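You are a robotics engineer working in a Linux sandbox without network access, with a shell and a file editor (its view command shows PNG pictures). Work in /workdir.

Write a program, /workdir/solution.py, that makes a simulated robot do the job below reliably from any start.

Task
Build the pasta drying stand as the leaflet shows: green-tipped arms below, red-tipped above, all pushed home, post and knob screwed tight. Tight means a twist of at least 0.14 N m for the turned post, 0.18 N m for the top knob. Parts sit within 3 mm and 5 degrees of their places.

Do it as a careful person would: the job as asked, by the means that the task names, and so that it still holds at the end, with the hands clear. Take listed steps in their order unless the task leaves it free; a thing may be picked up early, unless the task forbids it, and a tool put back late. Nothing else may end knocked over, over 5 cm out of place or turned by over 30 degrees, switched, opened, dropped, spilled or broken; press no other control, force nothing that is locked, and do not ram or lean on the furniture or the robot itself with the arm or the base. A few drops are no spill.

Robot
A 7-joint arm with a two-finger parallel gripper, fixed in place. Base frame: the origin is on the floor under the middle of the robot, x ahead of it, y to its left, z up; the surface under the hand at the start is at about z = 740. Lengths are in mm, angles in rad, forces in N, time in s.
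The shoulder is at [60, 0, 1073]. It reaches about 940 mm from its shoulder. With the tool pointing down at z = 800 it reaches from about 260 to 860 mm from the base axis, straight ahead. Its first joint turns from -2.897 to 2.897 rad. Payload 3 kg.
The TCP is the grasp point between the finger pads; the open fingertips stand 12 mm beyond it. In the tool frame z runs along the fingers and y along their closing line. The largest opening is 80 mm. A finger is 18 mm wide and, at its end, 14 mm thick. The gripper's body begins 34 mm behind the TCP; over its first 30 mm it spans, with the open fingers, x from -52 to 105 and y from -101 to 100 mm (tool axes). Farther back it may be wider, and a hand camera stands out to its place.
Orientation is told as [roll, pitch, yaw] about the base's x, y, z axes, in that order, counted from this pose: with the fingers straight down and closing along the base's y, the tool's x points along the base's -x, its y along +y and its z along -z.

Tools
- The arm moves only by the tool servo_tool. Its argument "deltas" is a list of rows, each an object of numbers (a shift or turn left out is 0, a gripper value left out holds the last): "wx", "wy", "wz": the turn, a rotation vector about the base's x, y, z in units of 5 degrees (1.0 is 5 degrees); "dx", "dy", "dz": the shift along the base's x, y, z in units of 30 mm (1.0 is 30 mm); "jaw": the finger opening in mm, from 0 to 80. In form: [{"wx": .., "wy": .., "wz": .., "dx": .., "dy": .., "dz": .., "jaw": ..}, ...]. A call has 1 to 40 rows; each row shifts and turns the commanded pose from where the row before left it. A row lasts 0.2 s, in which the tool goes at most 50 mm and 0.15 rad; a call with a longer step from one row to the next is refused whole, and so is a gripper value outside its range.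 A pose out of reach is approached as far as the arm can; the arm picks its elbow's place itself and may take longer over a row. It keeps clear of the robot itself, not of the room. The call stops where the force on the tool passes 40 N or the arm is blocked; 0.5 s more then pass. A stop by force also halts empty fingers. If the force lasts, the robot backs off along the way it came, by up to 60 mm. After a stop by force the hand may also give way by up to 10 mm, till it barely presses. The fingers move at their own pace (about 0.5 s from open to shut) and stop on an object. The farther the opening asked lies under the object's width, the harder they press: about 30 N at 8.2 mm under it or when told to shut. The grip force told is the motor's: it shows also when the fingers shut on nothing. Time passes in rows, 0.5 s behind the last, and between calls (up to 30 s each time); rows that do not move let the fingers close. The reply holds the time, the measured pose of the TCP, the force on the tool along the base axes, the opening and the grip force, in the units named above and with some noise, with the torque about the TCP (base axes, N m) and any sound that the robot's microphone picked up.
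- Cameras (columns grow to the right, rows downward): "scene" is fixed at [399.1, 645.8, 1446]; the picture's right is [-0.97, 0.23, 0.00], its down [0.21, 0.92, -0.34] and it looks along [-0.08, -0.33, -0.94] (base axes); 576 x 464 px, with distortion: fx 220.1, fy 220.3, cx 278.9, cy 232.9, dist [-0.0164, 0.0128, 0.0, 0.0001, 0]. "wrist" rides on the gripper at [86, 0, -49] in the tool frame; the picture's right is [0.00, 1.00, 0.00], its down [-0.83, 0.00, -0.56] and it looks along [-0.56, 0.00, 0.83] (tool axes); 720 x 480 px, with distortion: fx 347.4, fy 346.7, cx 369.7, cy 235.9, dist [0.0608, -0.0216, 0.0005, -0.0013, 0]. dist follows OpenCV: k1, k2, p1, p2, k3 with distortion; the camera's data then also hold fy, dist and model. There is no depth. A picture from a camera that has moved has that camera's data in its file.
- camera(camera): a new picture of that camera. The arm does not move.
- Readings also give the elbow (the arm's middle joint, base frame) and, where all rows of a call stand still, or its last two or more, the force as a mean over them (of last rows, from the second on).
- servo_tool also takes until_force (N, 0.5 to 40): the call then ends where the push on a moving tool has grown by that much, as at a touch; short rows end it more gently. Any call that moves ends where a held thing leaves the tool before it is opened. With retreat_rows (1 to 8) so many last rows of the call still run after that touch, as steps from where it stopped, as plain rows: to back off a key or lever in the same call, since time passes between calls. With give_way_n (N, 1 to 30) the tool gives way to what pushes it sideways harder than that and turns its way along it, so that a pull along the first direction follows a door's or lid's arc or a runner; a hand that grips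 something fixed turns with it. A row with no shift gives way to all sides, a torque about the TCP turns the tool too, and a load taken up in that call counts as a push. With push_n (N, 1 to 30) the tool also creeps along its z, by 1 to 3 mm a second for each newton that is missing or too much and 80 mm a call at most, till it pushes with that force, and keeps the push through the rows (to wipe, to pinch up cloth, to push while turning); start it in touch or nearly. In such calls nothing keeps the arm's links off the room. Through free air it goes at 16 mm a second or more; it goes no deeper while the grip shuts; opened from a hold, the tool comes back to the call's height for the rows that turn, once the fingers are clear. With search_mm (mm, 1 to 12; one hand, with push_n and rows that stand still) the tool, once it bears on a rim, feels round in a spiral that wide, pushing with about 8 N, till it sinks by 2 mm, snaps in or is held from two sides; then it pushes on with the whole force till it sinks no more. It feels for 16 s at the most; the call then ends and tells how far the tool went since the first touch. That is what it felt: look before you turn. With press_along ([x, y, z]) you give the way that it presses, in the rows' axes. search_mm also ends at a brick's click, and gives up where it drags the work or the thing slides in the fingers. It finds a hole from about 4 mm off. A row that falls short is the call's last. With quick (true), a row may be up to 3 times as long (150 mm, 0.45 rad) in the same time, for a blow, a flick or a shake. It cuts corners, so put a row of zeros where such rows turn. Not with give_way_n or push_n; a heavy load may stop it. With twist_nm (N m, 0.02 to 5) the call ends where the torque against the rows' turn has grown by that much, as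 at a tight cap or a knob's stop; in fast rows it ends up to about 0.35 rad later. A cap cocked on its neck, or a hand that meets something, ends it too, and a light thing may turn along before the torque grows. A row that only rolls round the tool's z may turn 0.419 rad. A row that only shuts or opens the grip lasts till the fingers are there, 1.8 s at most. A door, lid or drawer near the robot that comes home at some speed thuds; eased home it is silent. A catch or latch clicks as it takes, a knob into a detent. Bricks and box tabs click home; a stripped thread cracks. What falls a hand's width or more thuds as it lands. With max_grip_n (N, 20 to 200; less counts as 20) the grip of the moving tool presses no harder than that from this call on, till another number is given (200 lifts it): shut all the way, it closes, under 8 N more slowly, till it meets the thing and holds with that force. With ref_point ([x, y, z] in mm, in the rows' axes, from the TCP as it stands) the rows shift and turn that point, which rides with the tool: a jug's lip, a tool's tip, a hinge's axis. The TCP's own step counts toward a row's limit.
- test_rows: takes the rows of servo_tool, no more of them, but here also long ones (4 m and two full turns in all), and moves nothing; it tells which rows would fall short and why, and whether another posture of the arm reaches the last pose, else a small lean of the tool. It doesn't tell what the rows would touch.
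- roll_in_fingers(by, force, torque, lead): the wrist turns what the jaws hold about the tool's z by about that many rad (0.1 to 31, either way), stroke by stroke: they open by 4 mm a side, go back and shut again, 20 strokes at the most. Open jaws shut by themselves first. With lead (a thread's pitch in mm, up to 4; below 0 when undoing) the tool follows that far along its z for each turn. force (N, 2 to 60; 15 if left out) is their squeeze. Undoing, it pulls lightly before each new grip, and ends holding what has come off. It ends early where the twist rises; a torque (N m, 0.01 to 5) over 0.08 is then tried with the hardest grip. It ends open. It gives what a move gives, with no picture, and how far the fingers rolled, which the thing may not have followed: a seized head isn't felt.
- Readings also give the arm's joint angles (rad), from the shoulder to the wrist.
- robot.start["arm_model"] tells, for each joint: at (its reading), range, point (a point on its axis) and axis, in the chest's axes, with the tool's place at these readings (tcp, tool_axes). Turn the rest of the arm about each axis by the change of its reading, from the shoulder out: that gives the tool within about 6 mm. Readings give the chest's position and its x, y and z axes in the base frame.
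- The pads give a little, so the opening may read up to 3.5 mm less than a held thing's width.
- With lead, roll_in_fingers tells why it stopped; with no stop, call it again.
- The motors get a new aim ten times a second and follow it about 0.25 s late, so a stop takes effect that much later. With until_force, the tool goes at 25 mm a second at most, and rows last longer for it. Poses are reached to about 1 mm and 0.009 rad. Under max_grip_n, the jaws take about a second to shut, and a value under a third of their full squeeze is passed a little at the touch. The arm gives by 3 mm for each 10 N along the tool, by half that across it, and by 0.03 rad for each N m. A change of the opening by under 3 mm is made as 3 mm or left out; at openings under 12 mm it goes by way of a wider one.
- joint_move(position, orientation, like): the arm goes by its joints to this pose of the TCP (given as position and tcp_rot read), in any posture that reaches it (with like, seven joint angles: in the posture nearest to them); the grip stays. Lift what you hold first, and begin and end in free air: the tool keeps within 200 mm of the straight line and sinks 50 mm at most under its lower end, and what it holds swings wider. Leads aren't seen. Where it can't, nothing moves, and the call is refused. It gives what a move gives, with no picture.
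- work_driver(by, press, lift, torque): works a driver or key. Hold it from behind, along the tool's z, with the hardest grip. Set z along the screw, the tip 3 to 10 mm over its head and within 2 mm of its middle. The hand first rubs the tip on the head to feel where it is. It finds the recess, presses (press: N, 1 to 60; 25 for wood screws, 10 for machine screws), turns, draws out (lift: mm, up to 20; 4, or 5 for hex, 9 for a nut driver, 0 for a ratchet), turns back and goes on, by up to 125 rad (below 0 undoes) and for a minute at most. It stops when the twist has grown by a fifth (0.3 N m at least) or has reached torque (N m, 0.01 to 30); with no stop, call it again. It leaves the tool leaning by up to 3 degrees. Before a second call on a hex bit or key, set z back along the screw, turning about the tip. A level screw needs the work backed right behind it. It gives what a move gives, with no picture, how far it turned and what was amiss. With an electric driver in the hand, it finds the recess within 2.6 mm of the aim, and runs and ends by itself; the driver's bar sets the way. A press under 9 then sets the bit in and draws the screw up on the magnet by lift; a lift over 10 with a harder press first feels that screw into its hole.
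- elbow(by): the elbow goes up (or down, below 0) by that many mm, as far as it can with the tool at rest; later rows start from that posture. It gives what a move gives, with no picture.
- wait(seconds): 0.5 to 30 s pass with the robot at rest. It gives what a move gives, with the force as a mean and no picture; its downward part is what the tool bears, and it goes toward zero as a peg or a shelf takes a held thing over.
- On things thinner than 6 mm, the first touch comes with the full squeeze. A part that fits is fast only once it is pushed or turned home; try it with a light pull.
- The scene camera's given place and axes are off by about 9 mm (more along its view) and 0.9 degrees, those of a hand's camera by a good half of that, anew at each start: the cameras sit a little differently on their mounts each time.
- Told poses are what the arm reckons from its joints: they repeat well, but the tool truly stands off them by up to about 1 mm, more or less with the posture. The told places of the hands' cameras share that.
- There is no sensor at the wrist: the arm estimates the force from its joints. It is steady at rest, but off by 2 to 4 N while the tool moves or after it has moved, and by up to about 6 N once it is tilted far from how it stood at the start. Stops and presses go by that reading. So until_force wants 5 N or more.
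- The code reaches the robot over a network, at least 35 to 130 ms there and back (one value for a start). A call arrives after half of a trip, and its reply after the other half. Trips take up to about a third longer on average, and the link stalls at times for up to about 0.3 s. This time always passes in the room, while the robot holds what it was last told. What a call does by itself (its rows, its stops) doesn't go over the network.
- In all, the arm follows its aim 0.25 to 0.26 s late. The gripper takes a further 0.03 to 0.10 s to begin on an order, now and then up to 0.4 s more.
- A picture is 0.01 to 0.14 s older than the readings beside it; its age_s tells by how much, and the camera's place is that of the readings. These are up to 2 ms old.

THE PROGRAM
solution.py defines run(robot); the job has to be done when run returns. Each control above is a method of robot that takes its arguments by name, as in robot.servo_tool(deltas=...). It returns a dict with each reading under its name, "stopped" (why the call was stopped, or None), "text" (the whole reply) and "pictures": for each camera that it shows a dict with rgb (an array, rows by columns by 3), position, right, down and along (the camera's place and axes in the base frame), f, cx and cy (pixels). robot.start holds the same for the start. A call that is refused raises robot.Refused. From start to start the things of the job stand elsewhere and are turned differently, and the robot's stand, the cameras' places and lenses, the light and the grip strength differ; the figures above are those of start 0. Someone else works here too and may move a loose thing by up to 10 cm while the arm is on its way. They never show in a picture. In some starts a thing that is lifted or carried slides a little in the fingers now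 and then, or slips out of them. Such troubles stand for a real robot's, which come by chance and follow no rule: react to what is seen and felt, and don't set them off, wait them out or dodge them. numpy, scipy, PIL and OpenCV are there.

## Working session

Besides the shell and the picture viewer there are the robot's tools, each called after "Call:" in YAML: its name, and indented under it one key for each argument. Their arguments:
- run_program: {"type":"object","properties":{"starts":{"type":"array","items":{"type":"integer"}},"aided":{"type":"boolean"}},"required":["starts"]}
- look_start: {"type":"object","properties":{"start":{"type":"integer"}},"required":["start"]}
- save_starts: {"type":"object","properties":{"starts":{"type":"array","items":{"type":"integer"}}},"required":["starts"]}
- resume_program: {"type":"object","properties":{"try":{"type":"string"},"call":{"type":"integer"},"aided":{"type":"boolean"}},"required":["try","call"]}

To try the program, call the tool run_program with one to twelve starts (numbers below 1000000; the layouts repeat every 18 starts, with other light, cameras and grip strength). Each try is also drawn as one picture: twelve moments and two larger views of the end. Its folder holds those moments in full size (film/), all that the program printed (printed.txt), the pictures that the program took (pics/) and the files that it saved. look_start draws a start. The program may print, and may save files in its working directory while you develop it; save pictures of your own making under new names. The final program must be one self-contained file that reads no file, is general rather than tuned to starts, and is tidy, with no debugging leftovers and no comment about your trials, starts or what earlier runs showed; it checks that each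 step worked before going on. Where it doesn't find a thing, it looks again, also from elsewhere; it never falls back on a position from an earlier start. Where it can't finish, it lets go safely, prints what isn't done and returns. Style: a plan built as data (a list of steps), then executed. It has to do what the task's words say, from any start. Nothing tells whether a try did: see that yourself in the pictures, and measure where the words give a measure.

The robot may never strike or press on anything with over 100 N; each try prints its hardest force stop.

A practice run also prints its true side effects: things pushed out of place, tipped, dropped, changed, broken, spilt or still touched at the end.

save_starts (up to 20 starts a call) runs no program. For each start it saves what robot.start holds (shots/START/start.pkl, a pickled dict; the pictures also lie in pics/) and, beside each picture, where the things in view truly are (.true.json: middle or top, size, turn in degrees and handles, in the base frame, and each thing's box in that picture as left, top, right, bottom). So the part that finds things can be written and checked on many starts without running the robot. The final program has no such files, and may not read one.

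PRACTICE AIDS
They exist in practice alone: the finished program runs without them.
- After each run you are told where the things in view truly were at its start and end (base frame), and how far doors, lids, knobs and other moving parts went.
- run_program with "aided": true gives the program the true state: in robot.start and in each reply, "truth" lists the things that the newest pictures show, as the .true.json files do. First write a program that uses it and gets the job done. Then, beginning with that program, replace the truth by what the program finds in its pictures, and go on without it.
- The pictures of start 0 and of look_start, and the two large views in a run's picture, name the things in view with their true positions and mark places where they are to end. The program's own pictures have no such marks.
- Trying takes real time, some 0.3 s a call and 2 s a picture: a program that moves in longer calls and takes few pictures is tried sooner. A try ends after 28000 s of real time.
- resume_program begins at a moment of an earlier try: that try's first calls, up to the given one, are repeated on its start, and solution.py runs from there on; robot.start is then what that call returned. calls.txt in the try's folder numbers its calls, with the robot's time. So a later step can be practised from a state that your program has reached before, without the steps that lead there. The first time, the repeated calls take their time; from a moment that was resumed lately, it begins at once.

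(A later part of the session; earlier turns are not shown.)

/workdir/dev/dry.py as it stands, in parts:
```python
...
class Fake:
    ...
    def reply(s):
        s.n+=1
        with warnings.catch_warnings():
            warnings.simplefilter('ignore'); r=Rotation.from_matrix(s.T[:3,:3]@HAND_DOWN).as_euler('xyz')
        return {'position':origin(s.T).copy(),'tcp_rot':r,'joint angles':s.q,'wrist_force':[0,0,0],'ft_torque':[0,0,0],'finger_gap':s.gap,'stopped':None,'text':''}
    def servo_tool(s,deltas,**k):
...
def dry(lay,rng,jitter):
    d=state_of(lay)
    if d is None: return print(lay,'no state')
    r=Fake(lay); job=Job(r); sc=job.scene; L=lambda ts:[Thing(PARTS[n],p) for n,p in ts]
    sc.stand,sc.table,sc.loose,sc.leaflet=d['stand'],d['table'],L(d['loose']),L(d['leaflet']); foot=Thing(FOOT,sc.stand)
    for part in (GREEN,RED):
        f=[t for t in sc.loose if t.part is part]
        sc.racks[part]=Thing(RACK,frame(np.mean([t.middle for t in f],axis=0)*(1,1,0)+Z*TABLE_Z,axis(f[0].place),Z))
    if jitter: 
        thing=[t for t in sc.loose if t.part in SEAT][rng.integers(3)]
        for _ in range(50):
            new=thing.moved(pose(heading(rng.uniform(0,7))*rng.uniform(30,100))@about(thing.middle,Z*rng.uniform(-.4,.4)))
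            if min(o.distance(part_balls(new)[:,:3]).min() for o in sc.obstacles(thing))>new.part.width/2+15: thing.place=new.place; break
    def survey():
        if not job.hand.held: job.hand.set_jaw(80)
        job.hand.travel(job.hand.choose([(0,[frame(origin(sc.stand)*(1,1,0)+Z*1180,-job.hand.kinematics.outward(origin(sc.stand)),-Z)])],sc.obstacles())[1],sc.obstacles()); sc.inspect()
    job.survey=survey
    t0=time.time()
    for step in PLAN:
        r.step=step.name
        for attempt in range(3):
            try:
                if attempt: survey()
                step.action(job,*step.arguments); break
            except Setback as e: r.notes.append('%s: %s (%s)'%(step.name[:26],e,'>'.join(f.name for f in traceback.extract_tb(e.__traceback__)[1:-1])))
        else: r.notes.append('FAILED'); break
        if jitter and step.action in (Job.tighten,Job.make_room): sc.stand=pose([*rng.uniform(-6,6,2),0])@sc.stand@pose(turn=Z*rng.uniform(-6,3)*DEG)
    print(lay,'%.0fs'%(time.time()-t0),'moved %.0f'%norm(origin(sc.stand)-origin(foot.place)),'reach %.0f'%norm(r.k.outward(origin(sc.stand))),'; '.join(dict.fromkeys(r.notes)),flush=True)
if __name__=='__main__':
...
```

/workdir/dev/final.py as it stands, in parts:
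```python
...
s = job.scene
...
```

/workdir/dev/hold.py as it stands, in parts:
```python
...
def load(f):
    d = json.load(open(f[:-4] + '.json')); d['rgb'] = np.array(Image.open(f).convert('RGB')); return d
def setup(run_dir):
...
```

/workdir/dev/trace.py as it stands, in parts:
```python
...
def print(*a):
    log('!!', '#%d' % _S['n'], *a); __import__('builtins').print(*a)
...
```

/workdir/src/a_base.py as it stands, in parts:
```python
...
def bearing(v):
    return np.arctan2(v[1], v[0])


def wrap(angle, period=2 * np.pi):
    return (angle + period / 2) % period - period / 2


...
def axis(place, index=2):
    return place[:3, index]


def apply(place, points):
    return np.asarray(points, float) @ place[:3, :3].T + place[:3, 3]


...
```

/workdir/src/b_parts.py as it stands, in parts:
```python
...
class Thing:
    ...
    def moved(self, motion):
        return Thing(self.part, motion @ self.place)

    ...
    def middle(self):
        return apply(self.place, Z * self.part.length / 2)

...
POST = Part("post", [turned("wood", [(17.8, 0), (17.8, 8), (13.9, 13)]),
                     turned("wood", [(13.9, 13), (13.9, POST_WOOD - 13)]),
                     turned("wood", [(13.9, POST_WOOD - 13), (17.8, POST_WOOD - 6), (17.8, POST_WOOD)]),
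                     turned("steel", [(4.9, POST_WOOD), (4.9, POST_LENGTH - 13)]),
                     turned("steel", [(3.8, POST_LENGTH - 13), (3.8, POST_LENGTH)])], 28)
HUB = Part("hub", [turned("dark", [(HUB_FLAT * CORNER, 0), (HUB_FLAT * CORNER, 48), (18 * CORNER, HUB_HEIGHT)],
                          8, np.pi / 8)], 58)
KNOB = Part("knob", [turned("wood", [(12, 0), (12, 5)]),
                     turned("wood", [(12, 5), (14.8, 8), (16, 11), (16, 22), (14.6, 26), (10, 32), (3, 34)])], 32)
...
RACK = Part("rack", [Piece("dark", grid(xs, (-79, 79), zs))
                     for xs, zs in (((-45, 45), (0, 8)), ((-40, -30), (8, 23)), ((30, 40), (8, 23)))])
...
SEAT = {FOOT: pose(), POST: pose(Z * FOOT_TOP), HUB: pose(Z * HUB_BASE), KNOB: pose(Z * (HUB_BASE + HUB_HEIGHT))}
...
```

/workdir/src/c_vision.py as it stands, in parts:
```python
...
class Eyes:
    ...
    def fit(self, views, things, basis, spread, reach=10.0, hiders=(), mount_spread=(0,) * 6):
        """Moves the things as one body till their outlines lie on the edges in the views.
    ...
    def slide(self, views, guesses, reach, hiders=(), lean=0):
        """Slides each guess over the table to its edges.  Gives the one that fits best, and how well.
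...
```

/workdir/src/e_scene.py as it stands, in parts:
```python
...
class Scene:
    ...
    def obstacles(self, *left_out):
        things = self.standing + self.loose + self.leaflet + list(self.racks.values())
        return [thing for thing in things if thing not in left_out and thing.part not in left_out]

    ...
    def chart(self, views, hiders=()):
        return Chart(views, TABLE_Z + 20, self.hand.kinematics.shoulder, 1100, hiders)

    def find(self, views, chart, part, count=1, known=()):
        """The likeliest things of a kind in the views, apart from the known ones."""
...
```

View /workdir/runs/072_start450/film.png

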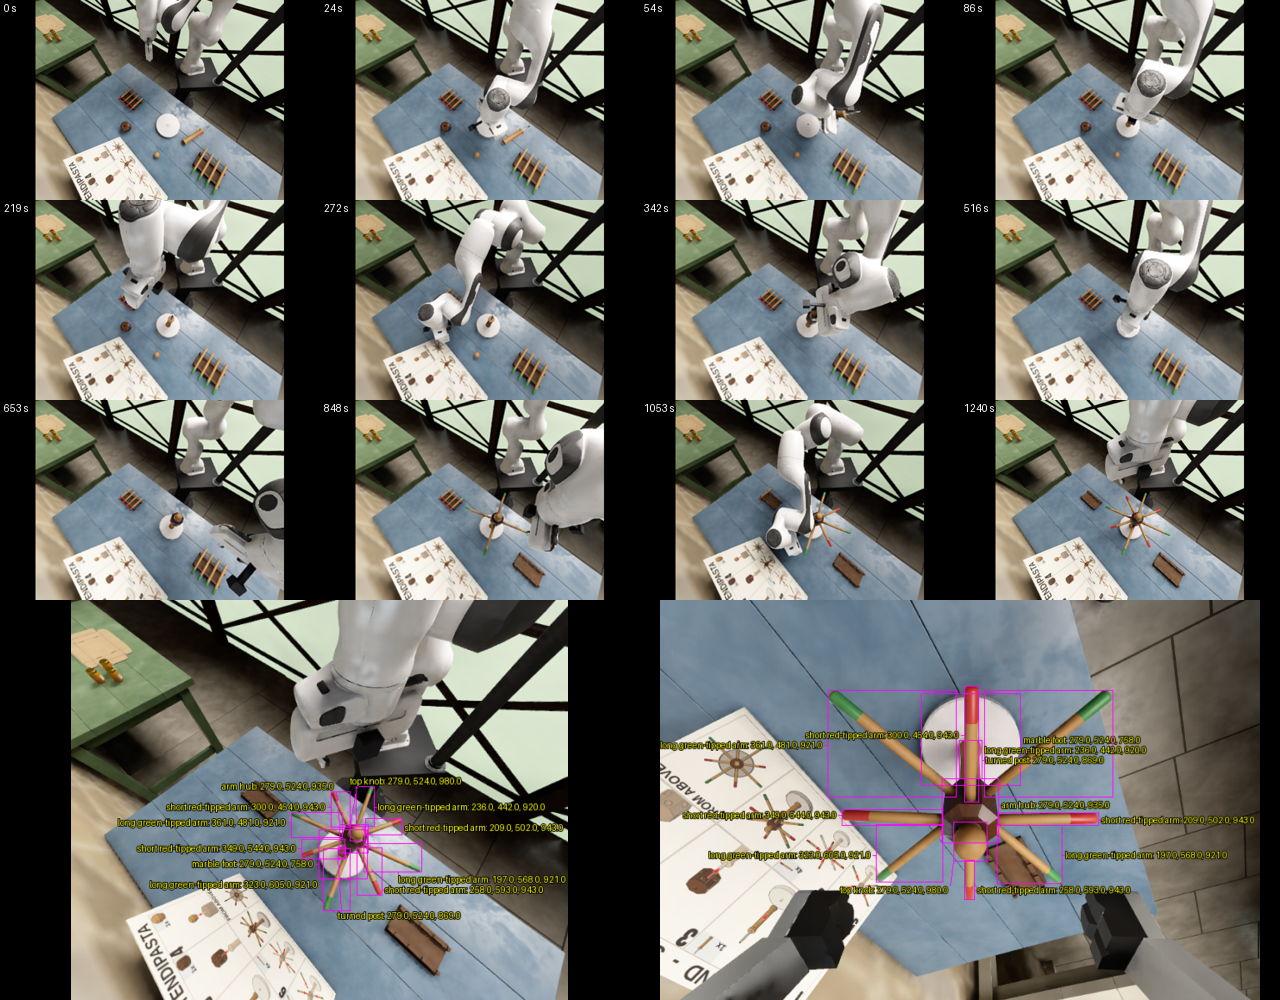

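```bash
cd /workdir && cat > /tmp/moved.py <<'EOF'
import sys; runs = sys.argv[1:]; __name__ = 'm'
exec(open('/workdir/dev/hold.py').read())
for r in runs:
    job, view, box, files = setup(r); s = job.scene
    first = {t.part: t.middle for t in s.loose if t.part in SEAT}
    # the second sweep: the first later pictures taken from sweep height
    high = [f for f in files[11:] if json.load(open(f[:-4] + '.json'))['position'][2] > 1190]
    num = lambda f: int(os.path.basename(f).split('_')[0])
    sweep = [f for f in high if num(f) < num(high[0]) + 14]
    vs = [view(num(f)) for f in sweep]; before = files[files.index(sweep[0]) - 1]
    part = {'444': POST, '448': HUB, '449': POST, '453': KNOB}[r[-3:]]
    found = s.find(vs, s.chart(vs, s.leaflet + s.standing), part, 1, s.obstacles(RACK, part, POST, HUB))
    v = view(num(before)); t = [t for t in s.loose if t.part is part][0]
    seen, q = job.eyes.slide([v], [t], 10)
    print(r, part.name, 'survey', first[part], '| last look before the grip', os.path.basename(before), seen.middle, 'q %.2f' % q, '| after', [f.middle for f in found], 'moved %.0f' % norm(found[0].middle - first[part]))
EOF
python3 /tmp/moved.py 071_start444 072_start448 072_start449 072_start453
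```

```text
071_start444 post survey [ 95.9  451.66 758.  ] | last look before the grip 030_wrist.png [ 95.34 452.2  758.  ] q 0.94 | after [array([213.09, 432.8 , 758.  ])] moved 119
072_start448 hub survey [625.16 -52.72 768.  ] | last look before the grip 138_wrist.png [626.24 -53.7  768.  ] q 0.66 | after [array([586.06,  30.94, 768.  ])] moved 92
072_start449 post survey [ -9.59 748.55 758.  ] | last look before the grip 028_wrist.png [ -8.81 749.65 758.  ] q 0.71 | after [array([-28.17, 691.54, 758.  ])] moved 60
072_start453 knob survey [363.3  365.13 757.  ] | last look before the grip 182_wrist.png [364.19 364.85 757.  ] q 0.85 | after [array([417.72, 303.45, 757.  ])] moved 82
```

Call:
run_program:
  starts: [454,455,456,457,458,460]

```text
start 454: the program ran to its end; ended at 1414 s after 742 calls; force stops 0; side effects: none; picture: runs/073_start454/film.png
truly, at the start (base frame, mm): marble foot middle [241.0, 442.0, 758.0], turned -18.0 degrees; arm hub middle [458.0, 430.0, 768.0], turned -33.0 degrees; long green-tipped arm middle [16.0, 783.0, 764.0], turned -45.0 degrees; long green-tipped arm middle [45.0, 754.0, 764.0], turned -45.0 degrees; long green-tipped arm middle [75.0, 724.0, 764.0], turned -45.0 degrees; long green-tipped arm middle [105.0, 694.0, 764.0], turned -45.0 degrees; short red-tipped arm middle [482.0, 317.0, 764.0], turned -45.0 degrees; short red-tipped arm middle [512.0, 287.0, 764.0], turned -45.0 degrees; short red-tipped arm middle [542.0, 257.0, 764.0], turned -45.0 degrees; short red-tipped arm middle [571.0, 228.0, 764.0], turned -45.0 degrees; turned post middle [173.0, 665.0, 758.0], turned -129.0 degrees; top knob middle [629.0, 351.0, 757.0], turned 162.0 degrees
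truly, at the end (base frame, mm): marble foot middle [40.0, 545.0, 758.0], turned -39.0 degrees; arm hub middle [40.0, 545.0, 935.0], turned 133.0 degrees; long green-tipped arm middle [-23.0, 614.0, 918.0], turned 43.0 degrees; long green-tipped arm middle [108.0, 608.0, 919.0], turned -48.0 degrees; long green-tipped arm middle [-29.0, 483.0, 920.0], turned 132.0 degrees; long green-tipped arm middle [102.0, 477.0, 919.0], turned -137.0 degrees; short red-tipped arm middle [112.0, 542.0, 943.0], turned 87.0 degrees; short red-tipped arm middle [44.0, 618.0, 943.0], turned -5.0 degrees; short red-tipped arm middle [-33.0, 549.0, 943.0], turned 88.0 degrees; short red-tipped arm middle [37.0, 473.0, 943.0], turned 178.0 degrees; turned post middle [40.0, 545.0, 869.0], turned -21.0 degrees; top knob middle [40.0, 545.0, 980.0], turned -166.0 degrees
Setback in 'slide the hub onto the pin': the hub slipped out of the fingers
Setback in 'slide the hub onto the pin': the fingers closed to 0 mm on a thing 58 mm wide
Setback in 'push red-tipped arm 1 home': the red-tipped arm slipped out of the fingers
Setback in 'push red-tipped arm 4 home': the hand cannot get at a red-tipped arm
The stand is built.

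start 455: the program ran to its end; ended at 1124 s after 576 calls; force stops 0; side effects: none; picture: runs/073_start455/film.png
truly, at the start (base frame, mm): marble foot middle [238.0, 551.0, 758.0], turned 163.0 degrees; arm hub middle [272.0, 339.0, 768.0], turned 73.0 degrees; long green-tipped arm middle [-20.0, 819.0, 764.0], turned -45.0 degrees; long green-tipped arm middle [10.0, 789.0, 764.0], turned -45.0 degrees; long green-tipped arm middle [39.0, 759.0, 764.0], turned -45.0 degrees; long green-tipped arm middle [69.0, 730.0, 764.0], turned -45.0 degrees; short red-tipped arm middle [447.0, 352.0, 764.0], turned -45.0 degrees; short red-tipped arm middle [477.0, 323.0, 764.0], turned -45.0 degrees; short red-tipped arm middle [506.0, 293.0, 764.0], turned -45.0 degrees; short red-tipped arm middle [536.0, 263.0, 764.0], turned -45.0 degrees; turned post middle [120.0, 663.0, 758.0], turned 27.0 degrees; top knob middle [438.0, 553.0, 757.0], turned -134.0 degrees; leaflet middle [495.0, 782.0, 873.0], turned -45.0 degrees
truly, at the end (base frame, mm): marble foot middle [239.0, 552.0, 758.0], turned 161.0 degrees; arm hub middle [239.0, 552.0, 935.0], turned 66.0 degrees; long green-tipped arm middle [155.0, 591.0, 921.0], turned 65.0 degrees; long green-tipped arm middle [277.0, 637.0, 921.0], turned -24.0 degrees; long green-tipped arm middle [202.0, 468.0, 921.0], turned 156.0 degrees; long green-tipped arm middle [324.0, 516.0, 921.0], turned -113.0 degrees; short red-tipped arm middle [214.0, 621.0, 943.0], turned 19.0 degrees; short red-tipped arm middle [171.0, 526.0, 943.0], turned 111.0 degrees; short red-tipped arm middle [307.0, 578.0, 943.0], turned -69.0 degrees; short red-tipped arm middle [267.0, 485.0, 943.0], turned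 -158.0 degrees; turned post middle [239.0, 552.0, 869.0], turned 158.0 degrees; top knob middle [239.0, 552.0, 980.0], turned -159.0 degrees
The stand is built.

start 456: the program ran to its end; ended at 1242 s after 644 calls; force stops 0; side effects: none; picture: runs/073_start456/film.png
truly, at the start (base frame, mm): marble foot middle [283.0, 510.0, 758.0], turned -45.0 degrees; arm hub middle [357.0, 684.0, 768.0], turned -9.0 degrees; long green-tipped arm middle [-20.0, 819.0, 764.0], turned -45.0 degrees; long green-tipped arm middle [10.0, 789.0, 764.0], turned -45.0 degrees; long green-tipped arm middle [39.0, 759.0, 764.0], turned -45.0 degrees; long green-tipped arm middle [69.0, 730.0, 764.0], turned -45.0 degrees; short red-tipped arm middle [447.0, 352.0, 764.0], turned -45.0 degrees; short red-tipped arm middle [477.0, 323.0, 764.0], turned -45.0 degrees; short red-tipped arm middle [506.0, 293.0, 764.0], turned -45.0 degrees; short red-tipped arm middle [536.0, 263.0, 764.0], turned -45.0 degrees; turned post middle [132.0, 630.0, 758.0], turned -86.0 degrees; top knob middle [208.0, 739.0, 757.0], turned -95.0 degrees
truly, at the end (base frame, mm): marble foot middle [236.0, 550.0, 758.0], turned -38.0 degrees; arm hub middle [236.0, 549.0, 935.0], turned 23.0 degrees; long green-tipped arm middle [201.0, 635.0, 922.0], turned 22.0 degrees; long green-tipped arm middle [150.0, 514.0, 918.0], turned 112.0 degrees; long green-tipped arm middle [321.0, 584.0, 921.0], turned -68.0 degrees; long green-tipped arm middle [270.0, 463.0, 921.0], turned -158.0 degrees; short red-tipped arm middle [169.0, 578.0, 943.0], turned 67.0 degrees; short red-tipped arm middle [264.0, 616.0, 943.0], turned -23.0 degrees; short red-tipped arm middle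 [208.0, 482.0, 943.0], turned 157.0 degrees; short red-tipped arm middle [303.0, 522.0, 943.0], turned -112.0 degrees; turned post middle [236.0, 550.0, 869.0], turned 166.0 degrees; top knob middle [236.0, 550.0, 980.0], turned -116.0 degrees; leaflet middle [504.0, 770.0, 873.0], turned -47.0 degrees
Setback in 'push green-tipped arm 4 home': the arm slid in the fingers, and needs a new grip
The stand is built.

start 457: the program ran to its end; ended at 1194 s after 588 calls; force stops 0; side effects: none; picture: runs/073_start457/film.png
truly, at the start (base frame, mm): marble foot middle [213.0, 412.0, 758.0], turned -61.0 degrees; arm hub middle [329.0, 552.0, 768.0], turned 21.0 degrees; long green-tipped arm middle [-20.0, 819.0, 764.0], turned -45.0 degrees; long green-tipped arm middle [10.0, 789.0, 764.0], turned -45.0 degrees; long green-tipped arm middle [39.0, 759.0, 764.0], turned -45.0 degrees; long green-tipped arm middle [69.0, 730.0, 764.0], turned -45.0 degrees; short red-tipped arm middle [447.0, 352.0, 764.0], turned -45.0 degrees; short red-tipped arm middle [477.0, 323.0, 764.0], turned -45.0 degrees; short red-tipped arm middle [506.0, 293.0, 764.0], turned -45.0 degrees; short red-tipped arm middle [536.0, 263.0, 764.0], turned -45.0 degrees; turned post middle [182.0, 712.0, 758.0], turned 67.0 degrees; top knob middle [283.0, 620.0, 757.0], turned 157.0 degrees
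truly, at the end (base frame, mm): marble foot middle [197.0, 519.0, 758.0], turned -60.0 degrees; arm hub middle [198.0, 520.0, 935.0], turned 23.0 degrees; long green-tipped arm middle [161.0, 605.0, 919.0], turned 23.0 degrees; long green-tipped arm middle [113.0, 482.0, 921.0], turned 114.0 degrees; long green-tipped arm middle [283.0, 556.0, 919.0], turned -67.0 degrees; long green-tipped arm middle [235.0, 435.0, 921.0], turned -156.0 degrees; short red-tipped arm middle [130.0, 546.0, 943.0], turned 69.0 degrees; short red-tipped arm middle [224.0, 587.0, 943.0], turned -22.0 degrees; short red-tipped arm middle [170.0, 452.0, 943.0], turned 158.0 degrees; short red-tipped arm middle [265.0, 492.0, 943.0], turned -112.0 degrees; turned post middle [197.0, 519.0, 869.0], turned 102.0 degrees; top knob middle [197.0, 519.0, 980.0], turned 171.0 degrees
The stand is built.

start 458: the program ran to its end; ended at 1149 s after 567 calls; force stops 0; side effects: none; picture: runs/073_start458/film.png
truly, at the start (base frame, mm): marble foot middle [450.0, 328.0, 758.0], turned 142.0 degrees; arm hub middle [591.0, 153.0, 768.0], turned -8.0 degrees; long green-tipped arm middle [565.0, 643.0, 764.0], turned -90.0 degrees; long green-tipped arm middle [565.0, 601.0, 764.0], turned -90.0 degrees; long green-tipped arm middle [565.0, 559.0, 764.0], turned -90.0 degrees; long green-tipped arm middle [565.0, 517.0, 764.0], turned -90.0 degrees; short red-tipped arm middle [565.0, -17.0, 764.0], turned -90.0 degrees; short red-tipped arm middle [565.0, -59.0, 764.0], turned -90.0 degrees; short red-tipped arm middle [565.0, -101.0, 764.0], turned -90.0 degrees; short red-tipped arm middle [565.0, -143.0, 764.0], turned -90.0 degrees; turned post middle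 [653.0, 463.0, 758.0], turned 179.0 degrees; top knob middle [665.0, 81.0, 757.0], turned -18.0 degrees
truly, at the end (base frame, mm): marble foot middle [459.0, 349.0, 758.0], turned 144.0 degrees; arm hub middle [459.0, 349.0, 935.0], turned 37.0 degrees; long green-tipped arm middle [534.0, 403.0, 921.0], turned -54.0 degrees; long green-tipped arm middle [404.0, 423.0, 918.0], turned 36.0 degrees; long green-tipped arm middle [513.0, 274.0, 921.0], turned -144.0 degrees; long green-tipped arm middle [384.0, 294.0, 921.0], turned 126.0 degrees; short red-tipped arm middle [469.0, 421.0, 943.0], turned -8.0 degrees; short red-tipped arm middle [387.0, 360.0, 943.0], turned 81.0 degrees; short red-tipped arm middle [531.0, 338.0, 943.0], turned -98.0 degrees; short red-tipped arm middle [447.0, 277.0, 943.0], turned 171.0 degrees; turned post middle [459.0, 349.0, 869.0], turned -19.0 degrees; top knob middle [459.0, 349.0, 980.0], turned 6.0 degrees
The stand is built.

start 460: the program ran to its end; ended at 1284 s after 667 calls; force stops 0; side effects: none; picture: runs/073_start460/film.png
truly, at the start (base frame, mm): marble foot middle [327.0, 364.0, 758.0], turned -35.0 degrees; arm hub middle [382.0, 542.0, 768.0], turned -57.0 degrees; long green-tipped arm middle [122.0, 748.0, 764.0], turned -45.0 degrees; long green-tipped arm middle [151.0, 718.0, 764.0], turned -45.0 degrees; long green-tipped arm middle [181.0, 689.0, 764.0], turned -45.0 degrees; long green-tipped arm middle [211.0, 659.0, 764.0], turned -45.0 degrees; short red-tipped arm middle [588.0, 281.0, 764.0], turned -45.0 degrees; short red-tipped arm middle [618.0, 252.0, 764.0], turned -45.0 degrees; short red-tipped arm middle [648.0, 222.0, 764.0], turned -45.0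 degrees; short red-tipped arm middle [677.0, 192.0, 764.0], turned -45.0 degrees; turned post middle [313.0, 588.0, 758.0], turned -132.0 degrees; top knob middle [550.0, 355.0, 757.0], turned 43.0 degrees
truly, at the end (base frame, mm): marble foot middle [346.0, 448.0, 758.0], turned -37.0 degrees; arm hub middle [346.0, 448.0, 935.0], turned -40.0 degrees; long green-tipped arm middle [275.0, 507.0, 921.0], turned 50.0 degrees; long green-tipped arm middle [405.0, 519.0, 921.0], turned -40.0 degrees; long green-tipped arm middle [286.0, 377.0, 918.0], turned 140.0 degrees; long green-tipped arm middle [417.0, 389.0, 921.0], turned -130.0 degrees; short red-tipped arm middle [273.0, 442.0, 943.0], turned 94.0 degrees; short red-tipped arm middle [339.0, 520.0, 943.0], turned 5.0 degrees; short red-tipped arm middle [418.0, 455.0, 943.0], turned -85.0 degrees; short red-tipped arm middle [351.0, 376.0, 943.0], turned -175.0 degrees; turned post middle [346.0, 448.0, 869.0], turned -137.0 degrees; top knob middle [346.0, 448.0, 980.0], turned 47.0 degrees
Setback in 'stand the post on the foot's stud': the post slipped out of the fingers
Setback in 'stand the post on the foot's stud': there is no room for the hand
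The stand is built.
```

```bash
cd /workdir && cat >> dev/final.py <<'EOF'
rows = []
for arm in s.built[4:]:
    t = arm.moved(s.stand)
    f = job.eyes.fit(g, [t], t.place, (1, 1, 3, 2, 3, 0), 6, [o.moved(s.stand) for o in s.built if o is not arm]); m = t.moved(f.motion)
    rows.append((m.middle[2], -np.degrees(np.arcsin(axis(m.place)[2])), np.degrees(wrap(bearing(axis(m.place)) - bearing(axis(t.place)))), apply(m.place, Z * 10)[2]))
for name, col in zip(('z     ', 'droop ', 'side  ', 'z hole'), np.transpose(rows)): print(' ' * 12, name, ' '.join('%5.1f' % x for x in col))
EOF
(ls runs | grep -E '^073_|071_start445' | OMP_NUM_THREADS=1 OPENBLAS_NUM_THREADS=1 xargs -P 2 -I{} sh -c 'python3 dev/final.py {} > /tmp/final_{}.txt 2>&1'); for f in /tmp/final_073*.txt /tmp/final_071_start445.txt; do basename $f .txt; grep -v 'single\|multi2' $f | cut -c1-68; done
```

```text
final_073_start454
             multi   -0.8  -1.0  -0.9  -0.7  -0.6  -0.7  -0.7  -0.6 
             z      917.7 919.2 917.5 917.6 942.2 942.2 942.1 942.1
             droop    2.1   0.7   2.0   2.2   2.2   2.2   2.3   2.2
             side     0.0  -0.2  -0.1  -0.0  -1.9   0.0   0.4  -0.7
             z hole 920.5 920.1 920.1 920.4 944.3 944.3 944.2 944.2
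final_073_start455
             multi   -1.0  -1.1  -1.1  -0.6  -0.7  -0.7  -0.8  -0.8 
             z      920.1 920.0 920.4 920.2 942.5 942.5 942.5 942.4
             droop    0.4   0.4   0.1   0.1   2.2   2.1   2.2   2.3
             side     0.7   0.0  -0.3  -0.8  -1.7  -0.1  -0.5   1.2
             z hole 920.6 920.5 920.5 920.3 944.6 944.6 944.6 944.6
final_073_start456
             multi   -0.7  -0.9  -0.8  -0.9  -0.7  -0.8  -0.7  -0.5 
             z      919.8 920.5 917.5 920.8 942.3 942.2 942.2 942.3
             droop    0.5  -0.1   2.2  -0.1   2.3   2.2   2.2   2.2
             side    -0.2   0.2   0.4  -0.0  -0.2   0.2   0.3   0.8
             z hole 920.5 920.4 920.5 920.6 944.5 944.3 944.3 944.5
final_073_start457
             multi   -1.0  -0.8  -1.1  -0.8  -0.8  -0.7  -0.9  -0.4 
             z      919.9 917.8 920.1 918.1 942.2 942.4 942.2 942.2
             droop    0.3   2.0   0.0   1.8   2.0   2.2   2.2   2.3
             side     0.2  -0.1   0.3   0.1   0.4   0.0  -0.5  -0.4
             z hole 920.2 920.3 920.2 920.4 944.1 944.5 944.3 944.4
final_073_start458
             multi   -0.6  -1.2  -0.8  -1.0  -0.8  -0.6  -0.9  -0.6 
             z      920.0 919.7 917.5 920.9 942.3 942.2 942.3 942.2
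             droop    0.4   0.6   2.1  -0.3   2.0   2.2   2.1   2.2
             side    -0.0  -0.1   0.1  -0.1   1.1  -0.1   0.9  -0.4
             z hole 920.5 920.4 920.2 920.5 944.3 944.3 944.2 944.4
final_073_start460
             multi   -0.9  -0.6  -0.9  -0.8  -0.5  -0.5  -0.8  -0.6 
             z      919.7 917.5 919.9 919.8 942.2 942.0 942.1 942.2
             droop    0.5   2.1   0.4   0.4   2.2   2.3   2.3   2.1
             side     0.0   0.1   0.0   0.1  -0.6  -0.0   0.4  -0.1
             z hole 920.3 920.3 920.4 920.3 944.2 944.3 944.2 944.2
final_071_start445
             multi   -0.9  -0.8  -0.7  -0.9  -0.2  -0.6  -0.6  -0.7 
             z      919.6 917.5 917.6 919.6 942.0 942.3 942.4 942.0
             droop    0.5   2.2   2.1   0.5   2.2   2.2   2.0   2.2
             side     0.1   0.2   0.5  -0.1   1.7   2.2   0.5  -0.3
             z hole 920.3 920.4 920.4 920.3 944.2 944.3 944.4 944.1
```

View /workdir/runs/073_start454/film.png

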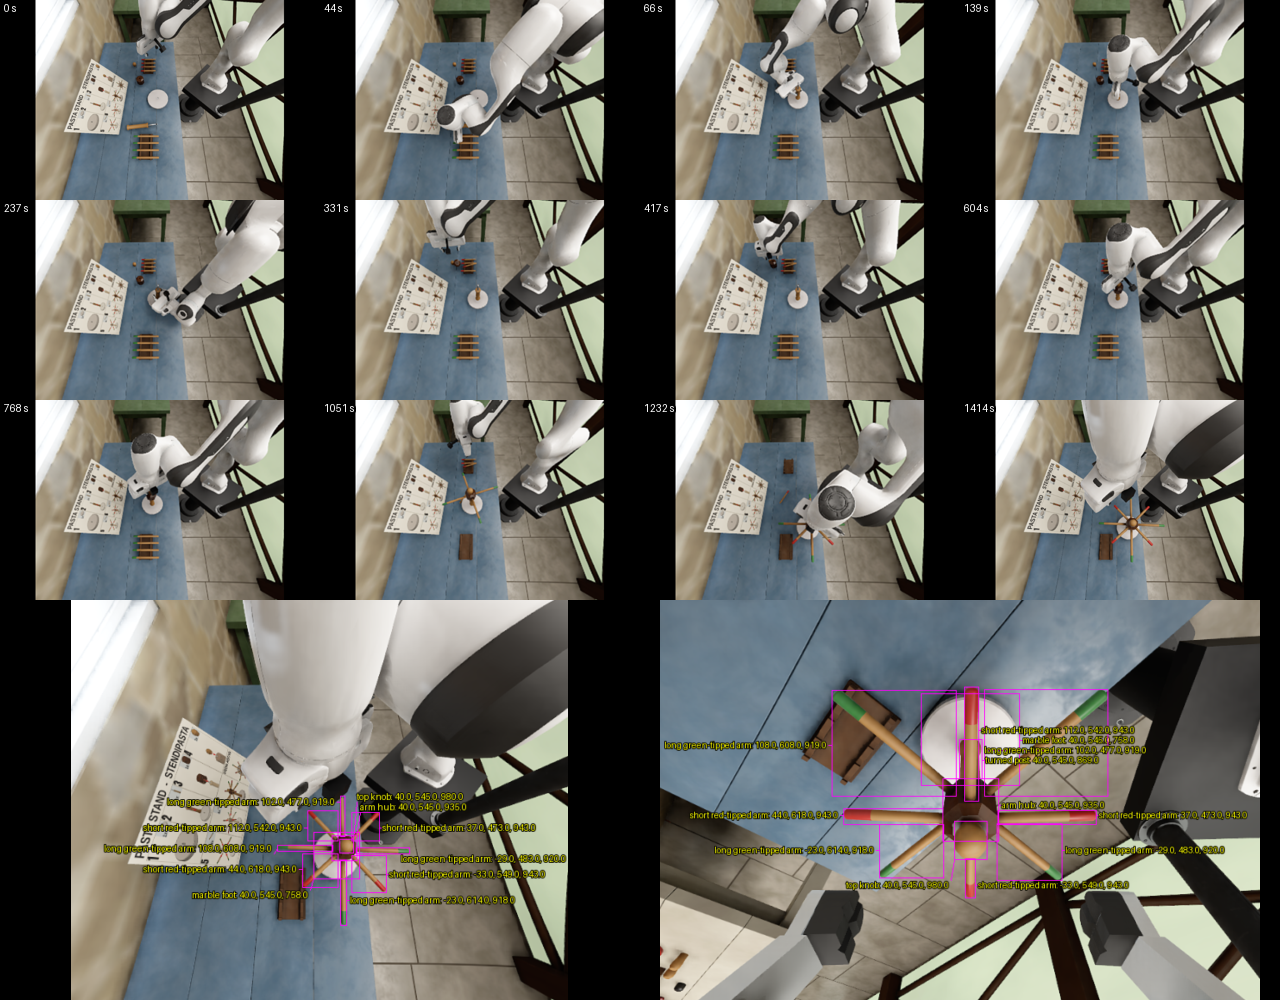

